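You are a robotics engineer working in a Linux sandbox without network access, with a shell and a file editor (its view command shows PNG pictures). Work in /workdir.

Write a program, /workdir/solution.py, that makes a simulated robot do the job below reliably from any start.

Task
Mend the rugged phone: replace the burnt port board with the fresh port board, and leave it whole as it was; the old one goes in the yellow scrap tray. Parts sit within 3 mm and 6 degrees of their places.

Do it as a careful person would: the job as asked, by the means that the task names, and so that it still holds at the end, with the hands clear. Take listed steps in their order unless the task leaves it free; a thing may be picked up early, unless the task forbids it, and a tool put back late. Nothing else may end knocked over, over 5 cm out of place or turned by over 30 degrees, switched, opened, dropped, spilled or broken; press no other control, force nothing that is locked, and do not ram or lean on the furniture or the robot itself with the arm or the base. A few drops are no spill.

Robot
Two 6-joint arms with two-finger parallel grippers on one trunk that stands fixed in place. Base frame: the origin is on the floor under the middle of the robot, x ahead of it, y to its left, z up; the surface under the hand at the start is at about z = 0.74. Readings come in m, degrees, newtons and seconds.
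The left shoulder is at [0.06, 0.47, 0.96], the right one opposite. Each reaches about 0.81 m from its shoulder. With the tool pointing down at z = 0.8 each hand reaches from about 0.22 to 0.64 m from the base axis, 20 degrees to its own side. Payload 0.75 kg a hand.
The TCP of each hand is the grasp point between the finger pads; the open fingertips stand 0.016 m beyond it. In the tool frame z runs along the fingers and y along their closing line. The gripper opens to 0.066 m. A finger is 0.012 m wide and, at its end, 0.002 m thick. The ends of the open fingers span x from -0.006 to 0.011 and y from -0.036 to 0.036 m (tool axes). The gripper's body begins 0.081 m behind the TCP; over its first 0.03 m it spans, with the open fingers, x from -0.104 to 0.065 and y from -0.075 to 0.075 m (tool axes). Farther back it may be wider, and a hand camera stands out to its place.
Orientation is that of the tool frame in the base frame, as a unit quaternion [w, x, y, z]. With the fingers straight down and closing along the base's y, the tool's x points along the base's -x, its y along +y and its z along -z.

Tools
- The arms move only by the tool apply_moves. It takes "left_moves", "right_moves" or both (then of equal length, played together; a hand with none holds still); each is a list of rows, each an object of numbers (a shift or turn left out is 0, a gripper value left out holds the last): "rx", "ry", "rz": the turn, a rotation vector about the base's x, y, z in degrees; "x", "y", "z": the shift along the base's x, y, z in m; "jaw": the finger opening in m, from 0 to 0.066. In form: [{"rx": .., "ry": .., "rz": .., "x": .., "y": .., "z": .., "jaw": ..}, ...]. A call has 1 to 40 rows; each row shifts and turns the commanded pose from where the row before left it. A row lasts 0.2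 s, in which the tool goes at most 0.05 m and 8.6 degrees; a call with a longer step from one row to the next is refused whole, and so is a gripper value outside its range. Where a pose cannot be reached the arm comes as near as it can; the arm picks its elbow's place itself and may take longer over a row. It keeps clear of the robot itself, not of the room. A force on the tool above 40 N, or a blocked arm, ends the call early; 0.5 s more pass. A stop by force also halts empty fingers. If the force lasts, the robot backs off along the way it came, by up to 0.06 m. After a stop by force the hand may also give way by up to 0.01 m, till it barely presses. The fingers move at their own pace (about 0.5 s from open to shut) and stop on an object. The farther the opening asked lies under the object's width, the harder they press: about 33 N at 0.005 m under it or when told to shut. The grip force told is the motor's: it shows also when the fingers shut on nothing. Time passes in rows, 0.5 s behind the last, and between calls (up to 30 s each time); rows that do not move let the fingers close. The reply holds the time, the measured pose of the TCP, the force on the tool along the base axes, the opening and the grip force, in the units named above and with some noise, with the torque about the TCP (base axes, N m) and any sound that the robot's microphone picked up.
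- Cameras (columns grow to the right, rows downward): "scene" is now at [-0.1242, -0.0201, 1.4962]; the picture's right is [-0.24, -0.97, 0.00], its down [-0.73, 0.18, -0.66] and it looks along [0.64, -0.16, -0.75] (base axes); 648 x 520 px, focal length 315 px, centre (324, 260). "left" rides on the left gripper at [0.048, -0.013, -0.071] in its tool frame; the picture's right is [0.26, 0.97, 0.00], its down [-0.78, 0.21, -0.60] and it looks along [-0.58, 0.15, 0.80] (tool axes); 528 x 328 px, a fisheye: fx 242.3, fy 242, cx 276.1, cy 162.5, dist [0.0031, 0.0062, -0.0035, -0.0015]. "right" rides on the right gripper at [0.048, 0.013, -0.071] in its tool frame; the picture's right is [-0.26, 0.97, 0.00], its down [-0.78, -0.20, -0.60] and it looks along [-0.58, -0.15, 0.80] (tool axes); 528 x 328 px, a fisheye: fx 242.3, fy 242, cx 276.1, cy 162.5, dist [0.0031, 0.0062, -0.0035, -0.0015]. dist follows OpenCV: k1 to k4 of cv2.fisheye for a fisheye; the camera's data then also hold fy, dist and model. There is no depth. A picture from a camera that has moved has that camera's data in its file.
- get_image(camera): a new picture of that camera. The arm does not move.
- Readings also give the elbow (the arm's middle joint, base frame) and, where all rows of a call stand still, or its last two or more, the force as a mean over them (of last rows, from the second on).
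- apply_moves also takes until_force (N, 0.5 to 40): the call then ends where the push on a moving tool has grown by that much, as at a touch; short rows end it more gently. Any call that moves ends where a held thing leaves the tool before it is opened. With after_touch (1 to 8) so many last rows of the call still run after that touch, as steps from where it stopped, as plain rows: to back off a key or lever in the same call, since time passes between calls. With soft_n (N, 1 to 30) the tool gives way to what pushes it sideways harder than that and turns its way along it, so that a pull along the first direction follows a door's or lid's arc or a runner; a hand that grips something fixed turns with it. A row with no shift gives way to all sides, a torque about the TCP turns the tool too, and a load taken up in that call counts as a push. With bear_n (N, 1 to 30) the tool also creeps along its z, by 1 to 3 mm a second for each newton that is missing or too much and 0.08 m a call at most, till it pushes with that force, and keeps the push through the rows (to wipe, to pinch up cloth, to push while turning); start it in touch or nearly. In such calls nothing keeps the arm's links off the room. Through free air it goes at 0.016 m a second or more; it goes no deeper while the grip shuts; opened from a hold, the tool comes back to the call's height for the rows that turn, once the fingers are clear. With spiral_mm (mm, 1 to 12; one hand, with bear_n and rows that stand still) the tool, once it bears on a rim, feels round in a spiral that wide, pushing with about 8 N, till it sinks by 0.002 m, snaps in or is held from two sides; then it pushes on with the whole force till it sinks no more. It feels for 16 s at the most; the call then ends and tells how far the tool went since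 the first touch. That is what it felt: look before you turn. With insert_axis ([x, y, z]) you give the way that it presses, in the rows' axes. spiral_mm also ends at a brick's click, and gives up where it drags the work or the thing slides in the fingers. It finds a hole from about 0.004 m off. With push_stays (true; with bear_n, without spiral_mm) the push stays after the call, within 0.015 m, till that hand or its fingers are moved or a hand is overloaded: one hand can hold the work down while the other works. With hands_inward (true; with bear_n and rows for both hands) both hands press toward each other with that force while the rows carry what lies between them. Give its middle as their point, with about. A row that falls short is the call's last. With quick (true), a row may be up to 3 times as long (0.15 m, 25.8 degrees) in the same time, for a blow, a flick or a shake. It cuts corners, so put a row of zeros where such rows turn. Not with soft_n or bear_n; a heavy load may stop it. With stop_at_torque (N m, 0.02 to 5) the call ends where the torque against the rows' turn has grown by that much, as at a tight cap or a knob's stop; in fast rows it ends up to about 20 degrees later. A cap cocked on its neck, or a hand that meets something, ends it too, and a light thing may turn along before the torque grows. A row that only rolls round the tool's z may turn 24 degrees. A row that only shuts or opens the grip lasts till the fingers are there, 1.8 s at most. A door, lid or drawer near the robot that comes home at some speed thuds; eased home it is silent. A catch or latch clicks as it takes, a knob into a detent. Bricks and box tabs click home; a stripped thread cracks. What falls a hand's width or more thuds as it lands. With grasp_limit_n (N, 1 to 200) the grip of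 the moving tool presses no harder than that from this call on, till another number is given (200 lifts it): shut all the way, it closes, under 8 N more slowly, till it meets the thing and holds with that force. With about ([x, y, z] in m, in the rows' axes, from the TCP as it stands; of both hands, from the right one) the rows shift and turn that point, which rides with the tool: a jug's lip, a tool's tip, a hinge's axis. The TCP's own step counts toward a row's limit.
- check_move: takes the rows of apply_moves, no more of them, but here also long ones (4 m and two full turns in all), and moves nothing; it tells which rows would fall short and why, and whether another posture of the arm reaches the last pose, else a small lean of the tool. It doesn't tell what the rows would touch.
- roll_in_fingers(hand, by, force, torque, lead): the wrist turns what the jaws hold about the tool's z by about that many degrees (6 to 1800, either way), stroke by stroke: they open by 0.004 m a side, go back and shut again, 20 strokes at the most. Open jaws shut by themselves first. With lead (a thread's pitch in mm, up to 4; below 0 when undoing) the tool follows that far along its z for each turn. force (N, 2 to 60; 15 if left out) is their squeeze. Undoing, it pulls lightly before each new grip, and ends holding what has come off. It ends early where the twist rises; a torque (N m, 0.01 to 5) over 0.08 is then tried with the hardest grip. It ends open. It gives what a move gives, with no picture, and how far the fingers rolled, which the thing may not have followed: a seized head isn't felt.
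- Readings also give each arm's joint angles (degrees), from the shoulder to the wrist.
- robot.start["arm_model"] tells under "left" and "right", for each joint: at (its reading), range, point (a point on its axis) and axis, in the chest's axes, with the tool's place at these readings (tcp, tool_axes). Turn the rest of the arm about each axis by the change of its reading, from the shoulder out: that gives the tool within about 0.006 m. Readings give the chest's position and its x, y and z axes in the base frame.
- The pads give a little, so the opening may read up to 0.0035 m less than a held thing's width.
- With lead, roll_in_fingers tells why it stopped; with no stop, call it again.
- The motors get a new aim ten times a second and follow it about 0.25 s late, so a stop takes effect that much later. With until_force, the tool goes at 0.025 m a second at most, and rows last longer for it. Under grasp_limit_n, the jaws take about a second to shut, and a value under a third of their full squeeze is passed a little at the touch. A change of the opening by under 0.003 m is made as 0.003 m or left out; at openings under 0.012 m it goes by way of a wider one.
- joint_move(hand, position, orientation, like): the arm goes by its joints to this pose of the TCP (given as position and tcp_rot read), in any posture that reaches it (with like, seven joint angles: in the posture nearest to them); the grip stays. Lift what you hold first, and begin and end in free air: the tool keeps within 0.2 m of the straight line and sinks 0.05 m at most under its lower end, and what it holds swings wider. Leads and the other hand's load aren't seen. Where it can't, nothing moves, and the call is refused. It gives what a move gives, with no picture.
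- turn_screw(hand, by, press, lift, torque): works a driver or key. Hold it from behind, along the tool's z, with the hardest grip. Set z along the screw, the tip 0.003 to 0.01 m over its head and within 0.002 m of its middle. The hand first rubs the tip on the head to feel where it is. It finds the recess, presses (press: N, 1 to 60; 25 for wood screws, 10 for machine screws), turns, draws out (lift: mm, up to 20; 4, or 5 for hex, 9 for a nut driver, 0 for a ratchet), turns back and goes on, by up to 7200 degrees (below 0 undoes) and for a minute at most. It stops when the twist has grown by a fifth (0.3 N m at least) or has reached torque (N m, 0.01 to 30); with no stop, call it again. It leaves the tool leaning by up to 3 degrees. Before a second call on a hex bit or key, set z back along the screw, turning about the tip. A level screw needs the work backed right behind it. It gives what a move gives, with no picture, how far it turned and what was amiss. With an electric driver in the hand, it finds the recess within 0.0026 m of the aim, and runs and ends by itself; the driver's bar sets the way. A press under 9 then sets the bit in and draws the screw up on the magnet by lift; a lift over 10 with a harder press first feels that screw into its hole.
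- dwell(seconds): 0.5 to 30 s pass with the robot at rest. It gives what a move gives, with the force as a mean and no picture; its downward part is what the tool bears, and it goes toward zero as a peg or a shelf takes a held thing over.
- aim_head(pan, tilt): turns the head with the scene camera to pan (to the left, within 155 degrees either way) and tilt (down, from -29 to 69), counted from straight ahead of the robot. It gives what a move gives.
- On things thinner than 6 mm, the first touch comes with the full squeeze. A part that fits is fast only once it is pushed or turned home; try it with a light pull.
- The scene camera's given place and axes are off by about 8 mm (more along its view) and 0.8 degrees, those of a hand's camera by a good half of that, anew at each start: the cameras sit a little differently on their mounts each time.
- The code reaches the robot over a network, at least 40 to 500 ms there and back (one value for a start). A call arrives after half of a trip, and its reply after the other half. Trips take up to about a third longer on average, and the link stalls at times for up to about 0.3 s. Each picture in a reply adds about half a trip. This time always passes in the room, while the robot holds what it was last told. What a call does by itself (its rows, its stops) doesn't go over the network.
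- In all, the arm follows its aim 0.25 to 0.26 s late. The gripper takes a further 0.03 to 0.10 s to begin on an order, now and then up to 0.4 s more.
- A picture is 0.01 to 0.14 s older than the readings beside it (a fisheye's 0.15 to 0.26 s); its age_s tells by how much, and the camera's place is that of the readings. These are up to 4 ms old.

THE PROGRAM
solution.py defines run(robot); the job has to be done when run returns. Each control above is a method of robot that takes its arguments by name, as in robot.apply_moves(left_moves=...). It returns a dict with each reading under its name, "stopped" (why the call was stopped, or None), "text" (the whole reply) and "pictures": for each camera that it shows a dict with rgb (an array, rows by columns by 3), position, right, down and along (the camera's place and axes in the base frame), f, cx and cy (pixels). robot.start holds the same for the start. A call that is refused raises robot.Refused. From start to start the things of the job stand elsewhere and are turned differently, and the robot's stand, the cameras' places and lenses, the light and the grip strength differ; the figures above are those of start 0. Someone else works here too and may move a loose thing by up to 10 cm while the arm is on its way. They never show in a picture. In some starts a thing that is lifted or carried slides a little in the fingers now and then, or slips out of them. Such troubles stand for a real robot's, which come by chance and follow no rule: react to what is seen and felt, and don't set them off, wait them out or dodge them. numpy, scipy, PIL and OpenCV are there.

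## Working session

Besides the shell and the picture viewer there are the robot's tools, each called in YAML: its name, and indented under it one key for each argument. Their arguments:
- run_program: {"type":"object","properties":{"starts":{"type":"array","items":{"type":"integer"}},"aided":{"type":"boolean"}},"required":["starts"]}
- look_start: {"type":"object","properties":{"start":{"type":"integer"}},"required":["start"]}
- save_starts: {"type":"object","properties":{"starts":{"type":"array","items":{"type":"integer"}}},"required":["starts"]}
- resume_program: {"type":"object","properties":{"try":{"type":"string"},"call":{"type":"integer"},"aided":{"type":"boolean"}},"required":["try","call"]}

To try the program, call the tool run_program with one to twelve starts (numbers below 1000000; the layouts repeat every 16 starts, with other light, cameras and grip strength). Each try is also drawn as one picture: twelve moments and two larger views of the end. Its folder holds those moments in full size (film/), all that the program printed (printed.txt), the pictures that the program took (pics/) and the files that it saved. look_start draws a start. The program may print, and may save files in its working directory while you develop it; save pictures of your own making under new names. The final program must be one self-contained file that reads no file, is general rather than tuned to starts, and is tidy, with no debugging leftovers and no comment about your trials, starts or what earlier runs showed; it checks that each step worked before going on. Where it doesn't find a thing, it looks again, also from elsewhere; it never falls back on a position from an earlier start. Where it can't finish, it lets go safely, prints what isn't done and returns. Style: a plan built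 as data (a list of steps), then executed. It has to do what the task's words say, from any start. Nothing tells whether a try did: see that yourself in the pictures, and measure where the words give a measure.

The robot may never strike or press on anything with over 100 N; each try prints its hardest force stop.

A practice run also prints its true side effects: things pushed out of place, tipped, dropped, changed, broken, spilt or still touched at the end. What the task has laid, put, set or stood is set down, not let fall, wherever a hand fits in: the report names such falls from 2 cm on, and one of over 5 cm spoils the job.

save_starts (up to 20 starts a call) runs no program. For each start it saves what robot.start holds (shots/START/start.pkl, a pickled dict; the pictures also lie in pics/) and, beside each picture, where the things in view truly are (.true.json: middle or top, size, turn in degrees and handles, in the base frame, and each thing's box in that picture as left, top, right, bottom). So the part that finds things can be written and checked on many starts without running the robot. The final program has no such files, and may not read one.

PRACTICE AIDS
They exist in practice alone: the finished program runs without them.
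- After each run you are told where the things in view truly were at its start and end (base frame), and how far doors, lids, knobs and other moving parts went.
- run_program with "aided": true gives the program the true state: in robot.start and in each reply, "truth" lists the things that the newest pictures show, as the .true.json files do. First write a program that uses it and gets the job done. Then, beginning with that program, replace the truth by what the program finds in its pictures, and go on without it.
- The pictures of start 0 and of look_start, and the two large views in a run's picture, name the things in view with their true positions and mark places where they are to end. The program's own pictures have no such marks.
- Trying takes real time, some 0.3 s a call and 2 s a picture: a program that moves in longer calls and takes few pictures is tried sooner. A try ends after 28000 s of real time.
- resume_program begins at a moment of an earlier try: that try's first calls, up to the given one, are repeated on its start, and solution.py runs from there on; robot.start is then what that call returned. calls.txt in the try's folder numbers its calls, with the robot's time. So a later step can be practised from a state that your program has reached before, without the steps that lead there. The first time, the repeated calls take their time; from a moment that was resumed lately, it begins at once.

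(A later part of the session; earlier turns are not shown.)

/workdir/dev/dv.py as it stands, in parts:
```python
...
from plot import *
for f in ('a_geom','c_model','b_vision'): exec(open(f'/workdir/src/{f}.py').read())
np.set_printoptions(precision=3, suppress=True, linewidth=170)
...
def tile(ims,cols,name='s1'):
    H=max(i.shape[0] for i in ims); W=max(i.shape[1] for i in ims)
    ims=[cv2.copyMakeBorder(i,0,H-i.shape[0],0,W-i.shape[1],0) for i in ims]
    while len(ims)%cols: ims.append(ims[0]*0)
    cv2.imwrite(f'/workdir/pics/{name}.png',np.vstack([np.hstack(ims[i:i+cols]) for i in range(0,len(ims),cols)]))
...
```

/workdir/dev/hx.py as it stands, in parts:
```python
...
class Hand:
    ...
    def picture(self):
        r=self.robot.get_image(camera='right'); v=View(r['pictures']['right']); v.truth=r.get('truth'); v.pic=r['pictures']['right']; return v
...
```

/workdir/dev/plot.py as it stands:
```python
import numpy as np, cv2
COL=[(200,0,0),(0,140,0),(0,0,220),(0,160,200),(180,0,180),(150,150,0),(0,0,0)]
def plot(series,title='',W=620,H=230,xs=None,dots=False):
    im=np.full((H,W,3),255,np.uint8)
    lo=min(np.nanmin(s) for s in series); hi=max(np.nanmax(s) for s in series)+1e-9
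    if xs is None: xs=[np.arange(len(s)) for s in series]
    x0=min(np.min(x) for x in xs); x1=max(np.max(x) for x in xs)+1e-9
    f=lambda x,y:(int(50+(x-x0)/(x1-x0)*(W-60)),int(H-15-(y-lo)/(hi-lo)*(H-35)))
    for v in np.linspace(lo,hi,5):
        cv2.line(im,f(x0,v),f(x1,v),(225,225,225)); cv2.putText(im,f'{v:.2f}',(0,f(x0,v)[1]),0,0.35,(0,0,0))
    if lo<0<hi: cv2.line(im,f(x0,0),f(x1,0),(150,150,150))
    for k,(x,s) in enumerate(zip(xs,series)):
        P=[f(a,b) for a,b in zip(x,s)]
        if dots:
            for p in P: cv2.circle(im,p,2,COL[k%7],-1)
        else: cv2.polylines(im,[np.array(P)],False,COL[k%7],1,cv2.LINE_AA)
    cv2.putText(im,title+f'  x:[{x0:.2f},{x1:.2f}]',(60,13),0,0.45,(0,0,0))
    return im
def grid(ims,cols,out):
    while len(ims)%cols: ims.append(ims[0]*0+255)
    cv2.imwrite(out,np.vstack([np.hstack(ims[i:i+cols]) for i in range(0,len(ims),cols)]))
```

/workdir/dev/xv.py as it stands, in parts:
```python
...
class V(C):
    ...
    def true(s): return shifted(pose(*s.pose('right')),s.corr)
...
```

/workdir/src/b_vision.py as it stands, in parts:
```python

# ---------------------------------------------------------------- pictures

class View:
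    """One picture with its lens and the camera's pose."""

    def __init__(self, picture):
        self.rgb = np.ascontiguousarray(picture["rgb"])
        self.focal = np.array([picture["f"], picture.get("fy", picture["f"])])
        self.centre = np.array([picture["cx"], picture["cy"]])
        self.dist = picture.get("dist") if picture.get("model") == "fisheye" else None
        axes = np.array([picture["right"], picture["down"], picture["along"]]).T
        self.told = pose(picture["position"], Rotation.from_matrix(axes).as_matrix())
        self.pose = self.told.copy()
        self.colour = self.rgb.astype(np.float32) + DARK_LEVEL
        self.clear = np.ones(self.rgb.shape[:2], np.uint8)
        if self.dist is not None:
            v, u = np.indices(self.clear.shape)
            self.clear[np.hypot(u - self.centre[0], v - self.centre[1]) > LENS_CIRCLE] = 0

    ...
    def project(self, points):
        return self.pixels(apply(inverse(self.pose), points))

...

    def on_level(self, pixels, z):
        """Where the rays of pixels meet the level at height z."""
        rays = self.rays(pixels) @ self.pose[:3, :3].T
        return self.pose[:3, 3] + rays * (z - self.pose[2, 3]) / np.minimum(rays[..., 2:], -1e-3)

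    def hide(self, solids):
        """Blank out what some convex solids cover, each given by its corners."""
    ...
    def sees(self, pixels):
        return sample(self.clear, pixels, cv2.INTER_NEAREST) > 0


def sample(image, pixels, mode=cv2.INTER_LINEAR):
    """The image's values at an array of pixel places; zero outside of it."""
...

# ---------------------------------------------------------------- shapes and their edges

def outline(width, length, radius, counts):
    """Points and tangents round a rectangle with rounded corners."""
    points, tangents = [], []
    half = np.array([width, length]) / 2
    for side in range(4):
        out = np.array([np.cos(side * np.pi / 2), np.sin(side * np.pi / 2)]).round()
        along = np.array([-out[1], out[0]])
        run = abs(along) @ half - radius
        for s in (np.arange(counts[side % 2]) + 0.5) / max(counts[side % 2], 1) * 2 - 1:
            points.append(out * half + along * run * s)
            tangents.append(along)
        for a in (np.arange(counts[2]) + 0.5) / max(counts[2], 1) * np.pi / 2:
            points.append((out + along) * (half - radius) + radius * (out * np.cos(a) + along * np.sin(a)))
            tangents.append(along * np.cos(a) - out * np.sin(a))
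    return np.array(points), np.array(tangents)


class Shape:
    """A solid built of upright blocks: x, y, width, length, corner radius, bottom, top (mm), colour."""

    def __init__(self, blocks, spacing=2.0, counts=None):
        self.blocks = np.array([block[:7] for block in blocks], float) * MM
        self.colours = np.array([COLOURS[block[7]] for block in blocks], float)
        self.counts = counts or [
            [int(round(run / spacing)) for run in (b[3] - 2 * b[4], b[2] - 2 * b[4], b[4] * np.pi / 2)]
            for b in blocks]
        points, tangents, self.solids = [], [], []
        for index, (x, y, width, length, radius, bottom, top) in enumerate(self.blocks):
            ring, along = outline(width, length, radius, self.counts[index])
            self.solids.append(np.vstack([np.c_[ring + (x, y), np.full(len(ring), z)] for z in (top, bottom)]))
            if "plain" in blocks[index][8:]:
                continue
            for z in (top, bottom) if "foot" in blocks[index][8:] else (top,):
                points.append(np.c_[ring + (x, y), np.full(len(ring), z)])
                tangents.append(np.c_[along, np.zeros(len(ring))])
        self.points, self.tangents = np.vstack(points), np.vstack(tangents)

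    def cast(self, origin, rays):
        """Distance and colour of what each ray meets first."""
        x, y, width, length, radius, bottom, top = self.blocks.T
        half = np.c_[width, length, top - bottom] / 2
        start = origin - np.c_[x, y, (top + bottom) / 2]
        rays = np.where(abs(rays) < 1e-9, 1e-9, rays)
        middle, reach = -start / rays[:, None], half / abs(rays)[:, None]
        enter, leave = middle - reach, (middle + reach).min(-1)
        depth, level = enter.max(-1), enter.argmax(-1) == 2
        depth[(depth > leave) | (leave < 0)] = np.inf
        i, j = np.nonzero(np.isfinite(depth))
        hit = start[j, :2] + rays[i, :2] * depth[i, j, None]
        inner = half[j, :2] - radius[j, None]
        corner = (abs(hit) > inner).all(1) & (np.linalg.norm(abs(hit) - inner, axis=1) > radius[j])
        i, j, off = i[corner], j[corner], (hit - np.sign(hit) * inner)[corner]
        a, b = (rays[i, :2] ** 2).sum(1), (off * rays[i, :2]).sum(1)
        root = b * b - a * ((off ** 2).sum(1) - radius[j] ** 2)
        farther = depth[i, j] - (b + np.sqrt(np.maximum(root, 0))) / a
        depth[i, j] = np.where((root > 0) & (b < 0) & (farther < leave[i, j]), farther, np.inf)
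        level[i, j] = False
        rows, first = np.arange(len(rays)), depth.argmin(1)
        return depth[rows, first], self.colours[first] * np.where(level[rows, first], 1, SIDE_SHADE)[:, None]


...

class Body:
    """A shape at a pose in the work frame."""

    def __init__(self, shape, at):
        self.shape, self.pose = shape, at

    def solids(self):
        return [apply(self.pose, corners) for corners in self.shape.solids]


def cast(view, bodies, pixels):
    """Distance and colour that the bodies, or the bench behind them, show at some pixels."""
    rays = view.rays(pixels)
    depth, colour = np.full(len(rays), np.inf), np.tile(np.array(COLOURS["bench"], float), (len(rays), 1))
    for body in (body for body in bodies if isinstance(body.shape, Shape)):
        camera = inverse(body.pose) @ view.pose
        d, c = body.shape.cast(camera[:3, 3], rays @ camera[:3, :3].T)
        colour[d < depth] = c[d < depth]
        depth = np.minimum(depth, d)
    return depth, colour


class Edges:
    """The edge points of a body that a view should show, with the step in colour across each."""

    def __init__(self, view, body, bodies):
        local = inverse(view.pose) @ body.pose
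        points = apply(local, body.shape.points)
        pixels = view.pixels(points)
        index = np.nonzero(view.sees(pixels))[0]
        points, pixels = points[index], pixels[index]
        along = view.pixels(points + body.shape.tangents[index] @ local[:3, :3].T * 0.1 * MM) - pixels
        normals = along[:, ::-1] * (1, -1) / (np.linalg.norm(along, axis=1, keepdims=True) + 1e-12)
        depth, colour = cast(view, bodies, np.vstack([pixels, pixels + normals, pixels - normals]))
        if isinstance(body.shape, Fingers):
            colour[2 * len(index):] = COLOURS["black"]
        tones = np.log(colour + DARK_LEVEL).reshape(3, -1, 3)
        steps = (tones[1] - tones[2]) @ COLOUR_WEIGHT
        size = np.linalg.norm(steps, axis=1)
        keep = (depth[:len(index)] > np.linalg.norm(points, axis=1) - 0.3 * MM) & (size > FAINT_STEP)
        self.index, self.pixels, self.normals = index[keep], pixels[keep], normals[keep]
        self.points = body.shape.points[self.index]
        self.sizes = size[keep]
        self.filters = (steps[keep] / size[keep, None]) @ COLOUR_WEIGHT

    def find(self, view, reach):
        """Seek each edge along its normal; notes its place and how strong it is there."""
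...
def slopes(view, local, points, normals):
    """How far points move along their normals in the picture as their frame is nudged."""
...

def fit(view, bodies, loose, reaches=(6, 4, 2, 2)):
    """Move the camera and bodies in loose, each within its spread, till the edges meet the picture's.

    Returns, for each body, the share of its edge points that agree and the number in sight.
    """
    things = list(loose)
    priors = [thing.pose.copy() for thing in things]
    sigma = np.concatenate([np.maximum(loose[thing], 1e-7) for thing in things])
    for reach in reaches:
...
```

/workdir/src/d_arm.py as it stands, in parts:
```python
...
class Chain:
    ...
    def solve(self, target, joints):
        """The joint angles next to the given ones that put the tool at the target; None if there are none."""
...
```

View /workdir/pics/s1.png

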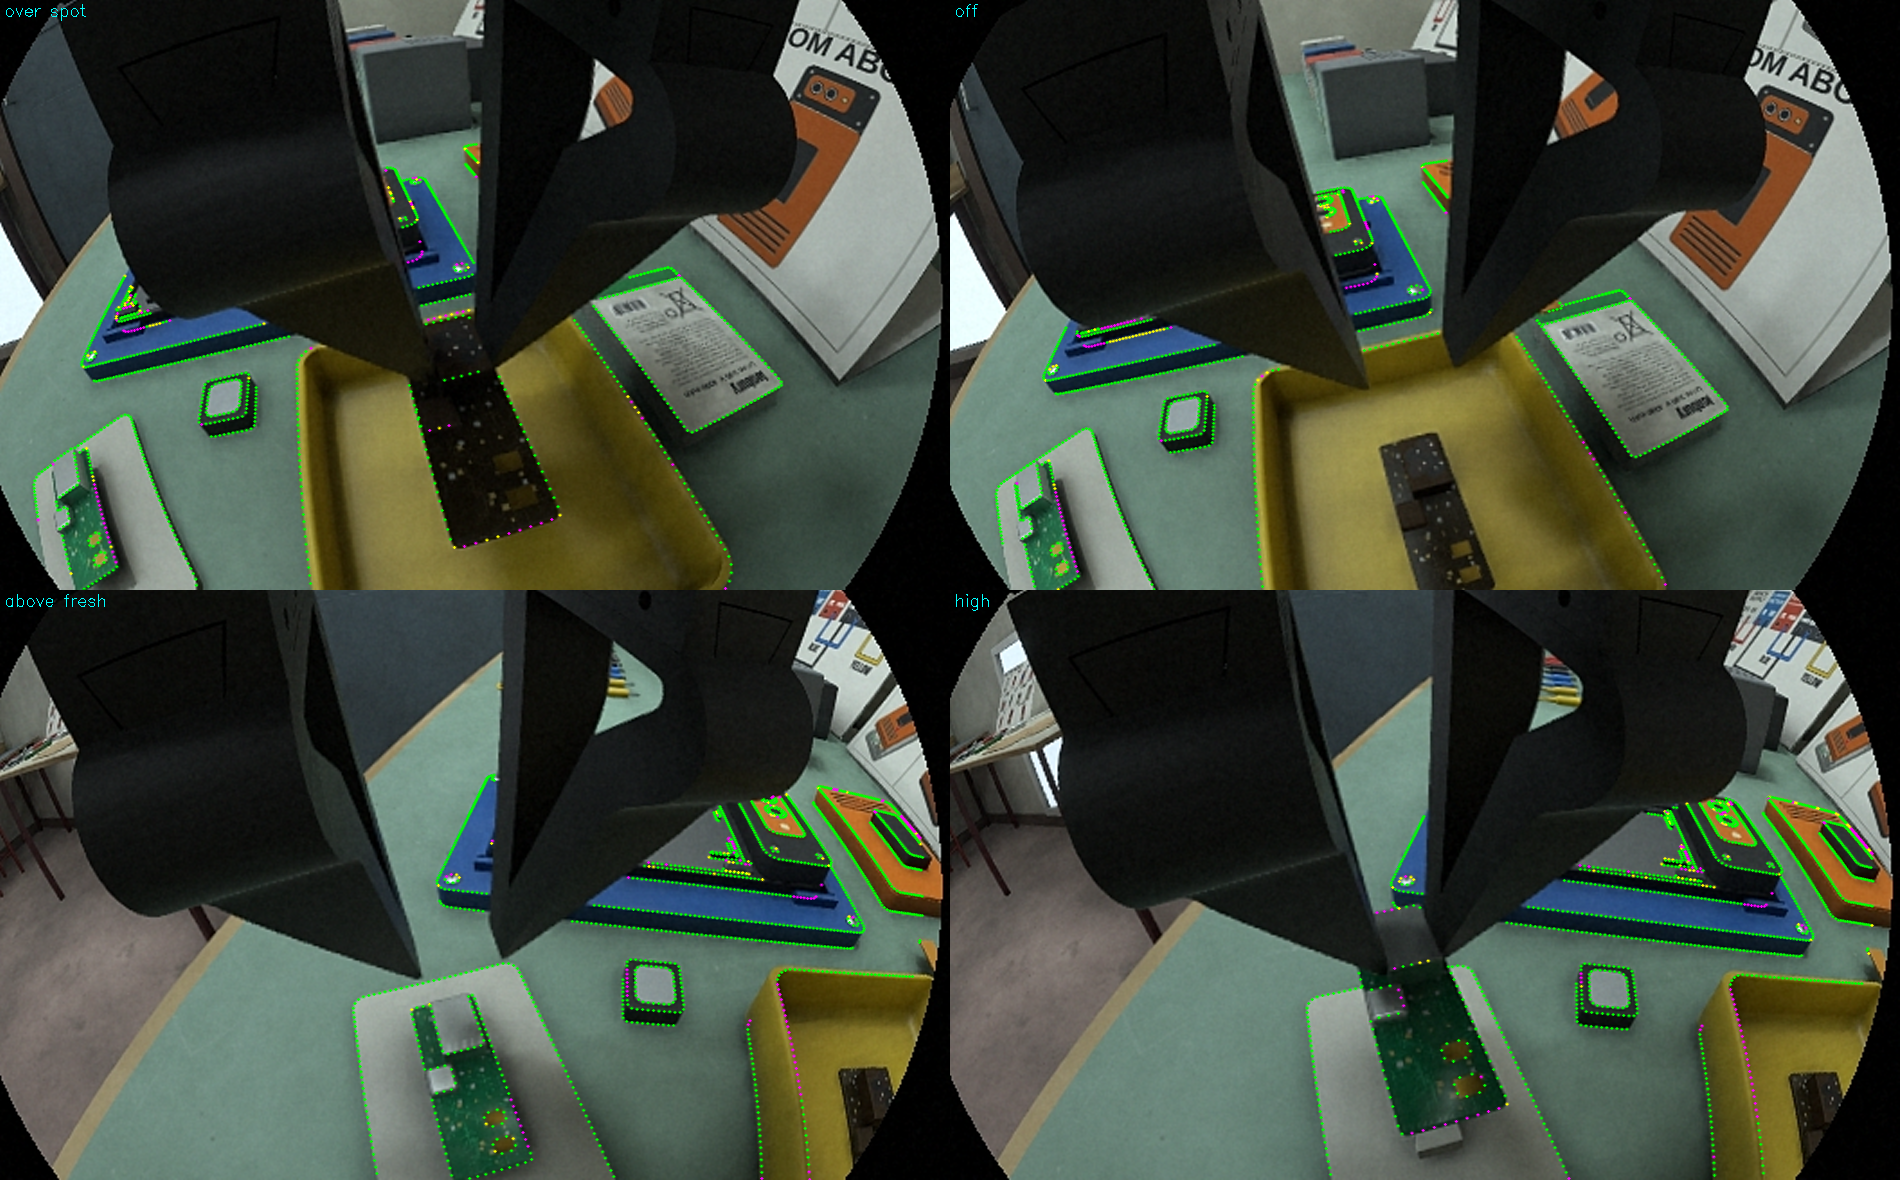

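```bash
cd /workdir; mkdir -p old; cp -r src old/src3; 
cat > src/a_geom.py <<'E'
"""Replace the burnt port board of the rugged phone with the fresh one.

The right hand does the work. Its camera fits simple models of the things to each picture; the screwed-down
holder fixes the work frame, and so tells where the fingertips truly are. The plan is at the end of this file.
"""
from collections import namedtuple

import cv2
import numpy as np
from scipy.spatial.transform import Rotation

MM = 0.001
DEG = np.pi / 180


class Trouble(Exception):
    """Something that keeps a step from being done."""


# ---------------------------------------------------------------- poses

def pose(position=(0, 0, 0), rotation=None):
    """A rigid pose as a 4 x 4 matrix."""
    out = np.eye(4)
    out[:3, 3] = position
    if rotation is not None:
        out[:3, :3] = rotation
    return out


def turn(axis, degrees):
    return Rotation.from_euler(axis, degrees, degrees=True).as_matrix()


def flat_pose(x, y, z, yaw=0.0):
    return pose((x, y, z), turn("z", yaw))


def hand_pose(position, yaw=0.0, pitch=0.0):
    """The hand pointing down, with its camera facing along the yaw and its tips leaning ahead by the pitch."""
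    return pose(position, turn("z", yaw) @ turn("y", -pitch) @ np.diag([-1.0, 1.0, -1.0]))


def inverse(t):
    return pose(-t[:3, :3].T @ t[:3, 3], t[:3, :3].T)


def apply(t, points):
    return np.asarray(points) @ t[:3, :3].T + t[:3, 3]


def nudge(step):
    """The pose of a shift and a rotation vector, six numbers in all."""
    return pose(step[:3], Rotation.from_rotvec(step[3:]).as_matrix())


def as_step(t):
    return np.r_[t[:3, 3], Rotation.from_matrix(t[:3, :3]).as_rotvec()]


def gap(target, actual):
    """Shift and rotation vector, along the outer axes, from one pose to another."""
    rotation = Rotation.from_matrix(target[:3, :3] @ actual[:3, :3].T)
    return np.r_[target[:3, 3] - actual[:3, 3], rotation.as_rotvec()]


def shifted(t, step):
    """A pose shifted along the outer axes and, with six numbers, turned about them."""
    rotation = t[:3, :3] if len(step) == 3 else nudge(step)[:3, :3] @ t[:3, :3]
    return pose(t[:3, 3] + step[:3], rotation)


def raised(t, height):
    return shifted(t, np.array([0, 0, height]))


def yaw_of(t):
    return np.degrees(np.arctan2(t[1, 0], t[0, 0]))


def tilt_of(t):
    return np.degrees(np.arccos(np.clip(t[2, 2], -1, 1)))


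def wrap(degrees):
    return (degrees + 180) % 360 - 180


def spread(shift_mm, turn_deg):
    """Six sizes for a pose's shift and turn; each argument is one number or three."""
    return np.r_[np.broadcast_to(shift_mm, 3) * MM, np.broadcast_to(turn_deg, 3) * DEG]


def lattice(x=None, y=None, z=None, rx=None, ry=None, rz=None):
    """All steps with some shifts (mm) and turns (degrees), each given as its reach and stride."""
    values = [np.arange(-int(axis[0] / axis[1]), int(axis[0] / axis[1]) + 1) * axis[1] if axis else [0]
              for axis in (x, y, z, rx, ry, rz)]
    return np.stack(np.meshgrid(*values), -1).reshape(-1, 6) * spread(1, 1)


def grid(half_x, half_y, cell):
    """Places on a level grid about the origin, by rows of y and columns of x."""
    return np.stack(np.meshgrid(*[np.arange(-int(half / cell), int(half / cell) + 1) * cell
                                  for half in (half_x, half_y)], [0.0]), -1)[:, :, 0]
E
cat > src/b_model.py <<'E'


# ---------------------------------------------------------------- what the things look like
# A shape is a list of upright blocks: x, y, width, length, corner radius, bottom, top (mm) and colour. A block's top
# shows as an edge; with "foot" its bottom does too, with "plain" neither does, and a "hollow" block is edges alone.

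BENCH_Z = 0.74
COLOURS = {"bench": (120, 150, 130), "blue": (60, 80, 130), "black": (45, 47, 48), "orange": (200, 105, 45),
           "steel": (175, 180, 180), "green": (25, 95, 50), "gold": (190, 150, 60), "rest": (165, 165, 160),
           "yellow": (170, 145, 20), "floor": (125, 130, 135), "label": (175, 180, 170), "band": (45, 135, 80),
           "flex": (200, 125, 50), "brown": (45, 36, 25), "foil": (100, 103, 98), "rib": (62, 64, 66)}


def disc(x, y, size, bottom, top, colour):
    return (x, y, size, size, size / 2, bottom, top, colour)


def capped(x, y, width, length, radius, bottom, top, side, colour):
    return [(x, y, width, length, radius, bottom, top - 0.05, side, "plain"),
            (x, y, width, length, radius, top - 0.05, top, colour)]


def rib(x, y, width, length, height):
    return (x, y, width, length, 0, 7, 7 + height, "rib", "foot")


def brackets(y, width, length, across, along, height):
    """Four corner brackets, 1.4 mm thick, round a pocket."""
    w, l = width / 2 + 1.4, length / 2 + 1.4
    return [block for i in (-1, 1) for j in (-1, 1) for block in (
        rib(i * (w - across / 2), y + j * (l - 0.7), across, 1.4, height),
        rib(i * (w - 0.7), y + j * (l - along / 2), 1.4, along, height))]


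def board(base, metal):
    return ([(0, 0, 56.3, 20.2, 1, 0, 1.15, base)] + capped(14.7, -1.8, 18.7, 11.6, 0.3, 1.15, 7.75, base, metal)
            + capped(0.15, 6.4, 7.6, 7, 0.5, 1.15, 4.1, base, metal))


SHAPES = {
    "holder": [(0, 0, 116, 200, 6, 0, 10, "blue", "foot")]
    + [disc(x, y, 6.2, 10, 10.5, "steel") for x in (-51.1, 51.1) for y in (-93.6, 93.6)],
    "phone": [(0, 0, 75.8, 159.8, 7, 0, 7, "black", "foot"), (0, 19, 70.3, 114.4, 1, 7, 7.05, "floor"),
              (0, -61.15, 75.5, 37.6, 7, 7, 18.5, "black"), (6, -61.2, 46.25, 22.15, 5.5, 18.5, 19.6, "orange")]
    + [disc(x, -61.2, 11.75, 19.6, 20.4, "steel") for x in (4, 19.05)]
    + [disc(x, -61.2, 7.65, 20.4, 20.45, "black") for x in (4, 19.05)]
    + [disc(x, y, 3.55, 18.5, 18.8, "steel") for x in (-31.1, 31.1) for y in (-48.3, -73.4)]
    + brackets(62.05, 57.2, 21.2, 10.4, 8.9, 2.85) + brackets(5.95, 49.05, 77.05, 15.5, 13.85, 2.6)
    + [rib(-12.1, y, 13.5, 1.75, 4.3) for y in (50.55, 73.55)]
    + [rib(x, y, 2.4, 12.4, 4.7) for x in (-33.25, 33.25) for y in (-31.6, 70.1)],
    "cover": [(0, 0, 76.2, 121.8, 5.5, 0, 12.9, "orange", "foot"),
              (0, -7.8, 23.6, 51.6, 3.3, 12.9, 21.6, "black", "foot")],
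    "battery": capped(0, -11.9, 48.15, 76.3, 2.1, 0, 9.6, "foil", "label")
    + [(0, 22.15, 48.15, 8.2, 0.2, 9.6, 9.65, "band"), (-16, 37.2, 12.35, 26.6, 0.3, 9.85, 10.45, "flex")],
    "speaker": [(0, 0, 21.85, 19.85, 2.4, 0, 7.8, "black", "foot"), (0, 0, 16.25, 14.15, 3.4, 7.8, 8.1, "steel")],
    "burnt board": board("brown", "brown"),
    "fresh board": board("green", "steel") + [(x, -4.5, 4.2, 5.3, 0.2, 1.15, 1.65, "gold") for x in (-22.05, -14.05)],
    "board rest": [(0, 0, 90, 60, 5.2, 0, 3.85, "rest"), (0, 0, 44, 10, 0.5, 3.85, 12, "rest", "plain")],
    "tray": [(0, 0, 110, 90, 8, 0, 25, "yellow", "foot", "hollow"), (0, 0, 110, 90, 8, 0, 4, "yellow", "plain")]
    + [(0, y, 104, 5, 2.5, 0, 25, "yellow", "plain") for y in (-42.5, 42.5)]
    + [(x, 0, 5, 84, 2.5, 0, 25, "yellow", "plain") for x in (-52.5, 52.5)],
}

# A part's seat in the phone, the height of the ribs round it and how far off it may lie there; the hand's pose on
# it, its width between the fingers and their opening before and after (mm, degrees).
Part = namedtuple("Part", "seat ribs leeway grasp width opening")


def part(seat, ribs, leeway, tips, yaw, pitch, width, opening):
    return Part(pose(np.array(seat) * MM), ribs * MM, spread((leeway[0], leeway[1], 1.5), (4, 4, leeway[2])),
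                hand_pose(np.array(tips) * MM, yaw, pitch), width * MM, opening * MM)


PARTS = {
    "cover": part((0, 19, 7), 4.7, (1.6, 1.6, 1.5), (0, -7.8, 14.8), 90, 0, 22.8, 40),
    "battery": part((0, 17.9, 7), 2.6, (1.1, 1.1, 1.5), (0, -12, 2.4), 90, 0, 47.1, 60),
    "speaker": part((-16, 62, 8.3), 3.0, (2.2, 1.2, 4.5), (0, 0, 4.4), 0, 12, 18.8, 28),
    "burnt board": part((0, 62, 7), 2.85, (1.1, 1.1, 2.0), (13.4, -1.75, 3.6), 0, 16, 10.8, 19),
    "fresh board": part((0, 62, 7), 2.85, (1.1, 1.1, 2.0), (13.4, -1.75, 3.6), 0, 16, 10.8, 19),
}

# The hand's frame lies between the fingertips. A finger is given by its edges and by cuts across it (mm).
TIPS = pose((4.3 * MM, 0, 15 * MM))
MOUNT = nudge(np.array([42.7, 11.0, -83.0, -25.68, -33.36, 100.83]) * spread(1, 1))
FINGER_EDGES = [((-5.8, 0.06, -2.16), (-29.55, 6.63, -66), 30), ((3.5, -0.05, 0), (-3.5, -0.13, -0.05), 8),
                ((11.71, 17.73, -36), (5.04, 2.23, -1.44), 24)]
FINGER_CUTS = [(0, -5, 5, 0, 1.6), (-55, -25.5, 15.4, 5.5, 26.3), (-62, -28, 23, 6.2, 26), (-66, -30, 24.7, 6.6, 26),
               (-71, -31.5, 24, 7, 26), (-76, -32, 20, 7.5, 26), (-92, -32, 20, 8, 26)]
E
rm src/c_model.py; git mv 2>/dev/null; mv src/b_vision.py src/c_vision.py
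python3 - <<'E'
import re
s=open('/workdir/src/c_vision.py').read()
s=s.replace('''
# ---------------------------------------------------------------- pictures

class View:''','''

# ---------------------------------------------------------------- pictures

DARK_LEVEL = 15.0
LENS_CIRCLE = 262


class View:''')
s=s.replace('''    def on_level(self, pixels, z):
        """Where the rays of pixels meet the level at height z."""
        rays = self.rays(pixels) @ self.pose[:3, :3].T
        return self.pose[:3, 3] + rays * (z - self.pose[2, 3]) / np.minimum(rays[..., 2:], -1e-3)

''','')
s=s.replace('''        self.told = pose(picture["position"], Rotation.from_matrix(axes).as_matrix())
        self.pose = self.told.copy()
''','''        self.pose = pose(picture["position"], Rotation.from_matrix(axes).as_matrix())
''')
s=s.replace('''# ---------------------------------------------------------------- shapes and their edges
''','''# ---------------------------------------------------------------- shapes and their edges

SIDE_SHADE = 0.5
FAINT_STEP = 0.16
COLOUR_WEIGHT = np.eye(3) - 0.5 / 3
FIXED = spread(0, 0)
FLAT = spread((1, 1, 0), (0, 0, 1))
ASKEW = spread(1.5, 2.5)

Match = namedtuple("Match", "share count")

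''')
a=s.index('class Shape:'); b=s.index('    def cast(self, origin, rays):')
s=s[:a]+'''class Shape:
    """A solid built of upright blocks, with points along its edges."""

    def __init__(self, blocks):
        solid = [block for block in blocks if "hollow" not in block]
        self.blocks = np.array([block[:7] for block in solid], float) * MM
        self.colours = np.array([COLOURS[block[7]] for block in solid], float)
        points, tangents, self.solids = [], [], []
        for block in blocks:
            x, y, width, length, radius, bottom, top = np.array(block[:7]) * MM
            ring, along = outline(width, length, radius)
            rings = [np.c_[ring + (x, y), np.full(len(ring), z)] for z in (top, bottom)]
            self.solids.append(np.vstack(rings))
            for edge in rings[:0 if "plain" in block else 2 if "foot" in block else 1]:
                points.append(edge)
                tangents.append(np.c_[along, np.zeros(len(ring))])
        self.points, self.tangents = np.vstack(points), np.vstack(tangents)
        self.size = abs(np.vstack(self.solids)).max(0)

'''+s[b:]
a=s.index('def outline('); b=s.index('class Shape:')
s=s[:a]+'''def outline(width, length, radius):
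    """Points 2 mm apart round a rectangle with rounded corners, and the tangents there."""
    def middles(run):
        count = max(round(run / (2 * MM)), 0)
        return (np.arange(count) + 0.5) / max(count, 1)

    points, tangents, half = [], [], np.array([width, length]) / 2
    for out in np.array([[1, 0], [0, 1], [-1, 0], [0, -1]]):
        along = np.array([-out[1], out[0]])
        run = 2 * (abs(along) @ half - radius)
        for share in middles(run):
            points.append(out * half + along * run * (share - 0.5))
            tangents.append(along)
        for a in middles(radius * np.pi / 2) * np.pi / 2:
            points.append((out + along) * (half - radius) + radius * (out * np.cos(a) + along * np.sin(a)))
            tangents.append(along * np.cos(a) - out * np.sin(a))
    return np.array(points), np.array(tangents)


'''+s[b:]
a=s.index('class Body:'); b=s.index('class Edges:')
s=s[:a]+'''class Body:
    """A shape at a pose in the work frame, which may be off by its doubt."""

    def __init__(self, shape, at, doubt=FLAT, name=None):
        self.shape, self.pose, self.doubt, self.name = shape, at, doubt, name

    def solids(self):
        return [apply(self.pose, corners) for corners in self.shape.solids]


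def cast(bodies, origin, rays):
    """Distance and colour that the bodies, or the bench behind them, show along some rays."""
    depth, colour = np.full(len(rays), np.inf), np.tile(np.array(COLOURS["bench"], float), (len(rays), 1))
    for body in bodies:
        d, c = body.shape.cast(apply(inverse(body.pose), origin), rays @ body.pose[:3, :3])
        colour[d < depth] = c[d < depth]
        depth = np.minimum(depth, d)
    return depth, colour


def from_above(bodies, places):
    """Height and colour of the bodies, or of the bench, at some places."""
    origin = places.mean(0) + (0, 0, 50)
    rays = (places - origin) / np.linalg.norm(places - origin, axis=1, keepdims=True)
    depth, colour = cast(bodies, origin, rays)
    return np.maximum(origin[2] + depth * rays[:, 2], BENCH_Z), colour


'''+s[b:]
s=s.replace('''        depth, colour = cast(view, bodies, np.vstack([pixels, pixels + normals, pixels - normals]))
''','''        rays = view.rays(np.vstack([pixels, pixels + normals, pixels - normals]))
        depth, colour = cast(bodies, view.pose[:3, 3], rays @ view.pose[:3, :3].T)
''')
a=s.index('def fit(')
s=s[:a]+'''def fit(view, bodies, loose, reaches=(6, 4, 2, 2), priors=None):
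    """Move the camera and the bodies in loose, each within its doubt, till their edges meet the picture's.

    Returns, for each of these bodies, the share of its edge points that agree and the number in sight.
    """
    things = list(loose)
    priors = [(priors or {}).get(thing, thing.pose) for thing in things]
    sigma = np.concatenate([np.maximum(loose[thing], 1e-7) for thing in things])
    for reach in reaches:
        edges = {body: Edges(view, body, bodies) for body in things if body is not view}
        for e in edges.values():
            e.find(view, reach)
        for width in (reach, reach / 2, max(reach / 3, 0.8), max(reach / 4, 0.6)):
            matrix = np.diag(sigma ** -2)
            vector = np.concatenate([as_step(inverse(p) @ t.pose) for p, t in zip(priors, things)]) / sigma ** 2
            for body, e in edges.items():
                errors = e.errors(view, body)
                rows = np.zeros((len(errors), len(sigma)))
                local = inverse(view.pose) @ body.pose
                for k, thing in enumerate(things):
                    if thing is body:
                        rows[:, 6 * k:6 * k + 6] = slopes(view, local, e.points, e.normals)
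                    elif thing is view:
                        rows[:, 6 * k:6 * k + 6] = -slopes(view, np.eye(4), apply(local, e.points), e.normals)
                weights = e.weights / (1 + (errors / width) ** 2) ** 2
                matrix += rows.T @ (rows * weights[:, None])
                vector += rows.T @ (errors * weights)
            for thing, step in zip(things, -np.linalg.solve(matrix, vector).reshape(-1, 6)):
                thing.pose = thing.pose @ nudge(step)
    agree = {body: (abs(e.errors(view, body)) < 1.2) & (e.weights > 0) for body, e in edges.items()}
    return {body: Match(a.sum() / max(len(a), 1), len(a)) for body, a in agree.items()}


def edge_scores(view, edges, points, blur):
    """How well the picture shows these edges at each of several sets of points in the camera's frame."""
    tone = np.log(cv2.GaussianBlur(view.colour, (0, 0), blur))
    pixels, step = view.pixels(points), edges.normals * blur * 1.3
    rise = np.einsum("knc,nc->kn", sample(tone, pixels + step) - sample(tone, pixels - step), edges.filters)
    clear = view.sees(pixels + 1.5 * step) & view.sees(pixels - 1.5 * step)
    return (np.clip(rise / edges.sizes, -0.3, 0.6) * clear).sum(1)


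def best_step(steps, scores):
    """The step with the highest score; of steps that are nearly as good, the shortest."""
    lengths = ((steps / np.maximum(abs(steps).max(0), 1e-9)) ** 2).sum(1)
    return nudge(steps[(scores - 0.02 * lengths * (abs(scores).max() + 1)).argmax()])


def snap(view, bodies, marks, steps):
    """Turn the camera by that of some steps after which the edges of the bodies in marks show best."""
    turns, scores = Rotation.from_rotvec(steps[:, 3:]).as_matrix(), np.zeros(len(steps))
    for body in marks:
        edges = Edges(view, body, bodies)
        points = apply(inverse(view.pose) @ body.pose, edges.points)
        for k in range(0, len(steps), 1000):
            scores[k:k + 1000] += edge_scores(view, edges, points @ turns[k:k + 1000], 2.0)
    view.pose = view.pose @ best_step(steps, scores)


def scan(view, bodies, body, steps):
    """Move a body by that of some steps, in its own frame, after which its edges show best."""
    edges, local, scores = Edges(view, body, bodies), inverse(view.pose) @ body.pose, []
    for chunk in np.array_split(steps, len(steps) // 1000 + 1):
        points = edges.points @ Rotation.from_rotvec(-chunk[:, 3:]).as_matrix() + chunk[:, None, :3]
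        scores.append(edge_scores(view, edges, apply(local, points), 1.5))
    body.pose = body.pose @ best_step(steps, np.concatenate(scores))


def likeness(view, bodies, middle, reach, cell):
    """Poses on the bench, best first and with their scores, at which the picture resembles a group of bodies."""
    def tones(colours):
        return (np.log(colours) @ COLOUR_WEIGHT).astype(np.float32)

    frame = bodies[0].pose
    places = grid(*bodies[0].shape.size[:2] + 3 * cell, cell)
    heights, colours = from_above(bodies, apply(frame, places.reshape(-1, 3)))
    pattern = cv2.GaussianBlur(tones(colours + DARK_LEVEL).reshape(places.shape), (0, 0), 0.8)
    level = BENCH_Z + heights[heights > BENCH_Z].mean() - frame[2, 3]
    area, found = grid(reach, reach, cell), []
    pixels = view.project(area + (*middle, level))
    seen = view.sees(pixels)
    if not seen.any():
        return []
    plan = tones(sample(view.colour, pixels) + 1e-3)
    plan[~seen] = np.median(plan[seen], axis=0)
    plan -= np.median(plan[seen], axis=0)
    for yaw in range(-180, 180, 6):
        turning = cv2.getRotationMatrix2D((len(plan) // 2,) * 2, yaw, 1)
        turned = cv2.warpAffine(plan, turning, plan.shape[:2])
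        scores = cv2.matchTemplate(turned, pattern, cv2.TM_CCOEFF_NORMED)
        contrast = cv2.matchTemplate(turned, pattern, cv2.TM_CCOEFF) / (pattern.var((0, 1)).sum() * heights.size)
        scores *= np.clip(contrast / 0.6, 0, 1)
        for _ in range(3):
            _, score, _, (column, row) = cv2.minMaxLoc(scores)
            cv2.circle(scores, (column, row), min(pattern.shape[:2]) // 2, 0, -1)
            place = area[row + pattern.shape[0] // 2, column + pattern.shape[1] // 2]
            found.append((score, flat_pose(*middle, BENCH_Z, yaw) @ pose(place)))
    best = []
    for score, at in sorted(found, key=lambda entry: -entry[0]):
        steps = [gap(at, other) for _, other in best]
        if len(best) < 6 and all(np.linalg.norm(step[:2]) > 15 * MM or abs(step[5]) > 45 * DEG for step in steps):
            best.append((score, at))
    return best
'''
open('/workdir/src/c_vision.py','w').write(s)
E
sed -i "s/for f in ('a_geom','c_model','b_vision')/for f in ('a_geom','b_model','c_vision')/" dev/dv.py
cat > /tmp/v.py <<'E'
exec(open('/workdir/dev/dv.py').read())
import json
S={n:Shape(b) for n,b in SHAPES.items()}
for s in range(16):
    d=pickle.load(open(f'/workdir/shots/{s}/start.pkl','rb')); v=View(d['pictures']['scene'])
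    T={t['name']:t for t in json.load(open(f'/workdir/shots/{s}/pics/000_scene.true.json'))['things'] if 'centre' in t}
    H=flat_pose(0,0,BENCH_Z); P=H@pose((0,0,0.01))
    G=[Body(S['holder'],H),Body(S['phone'],P),Body(S['cover'],P@PARTS['cover'].seat)]
    t=time.time(); c=likeness(v,G,(0.5,-0.1),0.45,3*MM); 
    print(s,round(time.time()-t,1),T['rugged phone']['centre'][:2],[(round(a,2),(b[:2,3]*1e3).round().tolist(),round(yaw_of(b))) for a,b in c[:4]])
E
python3 /tmp/v.py
```

```text
0 1.5 [0.5, -0.135] [(0.7, [488.0, -130.0], 0), (0.56, [488.0, -124.0], -180), (0.37, [349.0, -197.0], 102), (0.31, [336.0, -202.0], -84)]
1 1.5 [0.5, -0.135] [(0.66, [509.0, -145.0], 0), (0.5, [507.0, -138.0], -174), (0.44, [358.0, -188.0], -96), (0.35, [391.0, -191.0], 84)]
2 1.5 [0.5, -0.135] [(0.64, [527.0, -136.0], 0), (0.52, [527.0, -130.0], -174), (0.37, [368.0, -169.0], -90), (0.34, [541.0, -125.0], 156)]
3 1.6 [0.55, -0.185] [(0.71, [554.0, -181.0], 0), (0.6, [553.0, -173.0], -174), (0.41, [414.0, -244.0], 102), (0.36, [398.0, -250.0], -90)]
4 1.6 [0.5, -0.135] [(0.65, [509.0, -130.0], 0), (0.54, [508.0, -123.0], -174), (0.46, [367.0, -196.0], 102), (0.38, [353.0, -199.0], -90)]
5 1.6 [0.5, -0.135] [(0.74, [500.0, -139.0], 0), (0.61, [500.0, -133.0], -174), (0.45, [359.0, -203.0], 102), (0.38, [344.0, -205.0], -90)]
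6 1.6 [0.5, -0.135] [(0.67, [533.0, -130.0], 0), (0.55, [535.0, -120.0], -174), (0.43, [388.0, -194.0], 102), (0.36, [374.0, -196.0], -90)]
7 1.6 [0.5, -0.135] [(0.63, [538.0, -143.0], -6), (0.53, [534.0, -136.0], -174), (0.43, [385.0, -210.0], 102), (0.36, [371.0, -210.0], -96)]
8 1.6 [0.5, -0.135] [(0.68, [509.0, -118.0], 0), (0.56, [510.0, -108.0], -174), (0.43, [365.0, -184.0], 102), (0.36, [350.0, -187.0], -90)]
9 1.6 [0.5, -0.135] [(0.68, [494.0, -124.0], 0), (0.53, [493.0, -119.0], -174), (0.37, [354.0, -192.0], 102), (0.31, [338.0, -199.0], -90)]
10 1.6 [0.5, -0.135] [(0.71, [500.0, -127.0], 0), (0.58, [499.0, -118.0], -174), (0.39, [383.0, -185.0], 30), (0.39, [369.0, -152.0], -156)]
11 1.5 [0.5, -0.135] [(0.68, [512.0, -142.0], 0), (0.57, [513.0, -135.0], -174), (0.45, [367.0, -211.0], 102), (0.37, [350.0, -211.0], -90)]
12 1.4 [0.5, -0.135] [(0.74, [485.0, -139.0], 0), (0.62, [485.0, -132.0], -174), (0.42, [348.0, -206.0], 102), (0.33, [320.0, -208.0], -96)]
13 1.3 [0.5, -0.185] [(0.68, [512.0, -193.0], 0), (0.58, [512.0, -186.0], -174), (0.4, [371.0, -259.0], 102), (0.34, [353.0, -265.0], -90)]
14 1.3 [0.5, -0.135] [(0.72, [506.0, -148.0], 0), (0.58, [506.0, -139.0], -180), (0.39, [367.0, -211.0], 102), (0.32, [353.0, -217.0], -90)]
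15 1.3 [0.5, -0.135] [(0.73, [515.0, -127.0], 0), (0.61, [514.0, -120.0], -174), (0.43, [376.0, -194.0], 102), (0.37, [527.0, -112.0], 150)]
```

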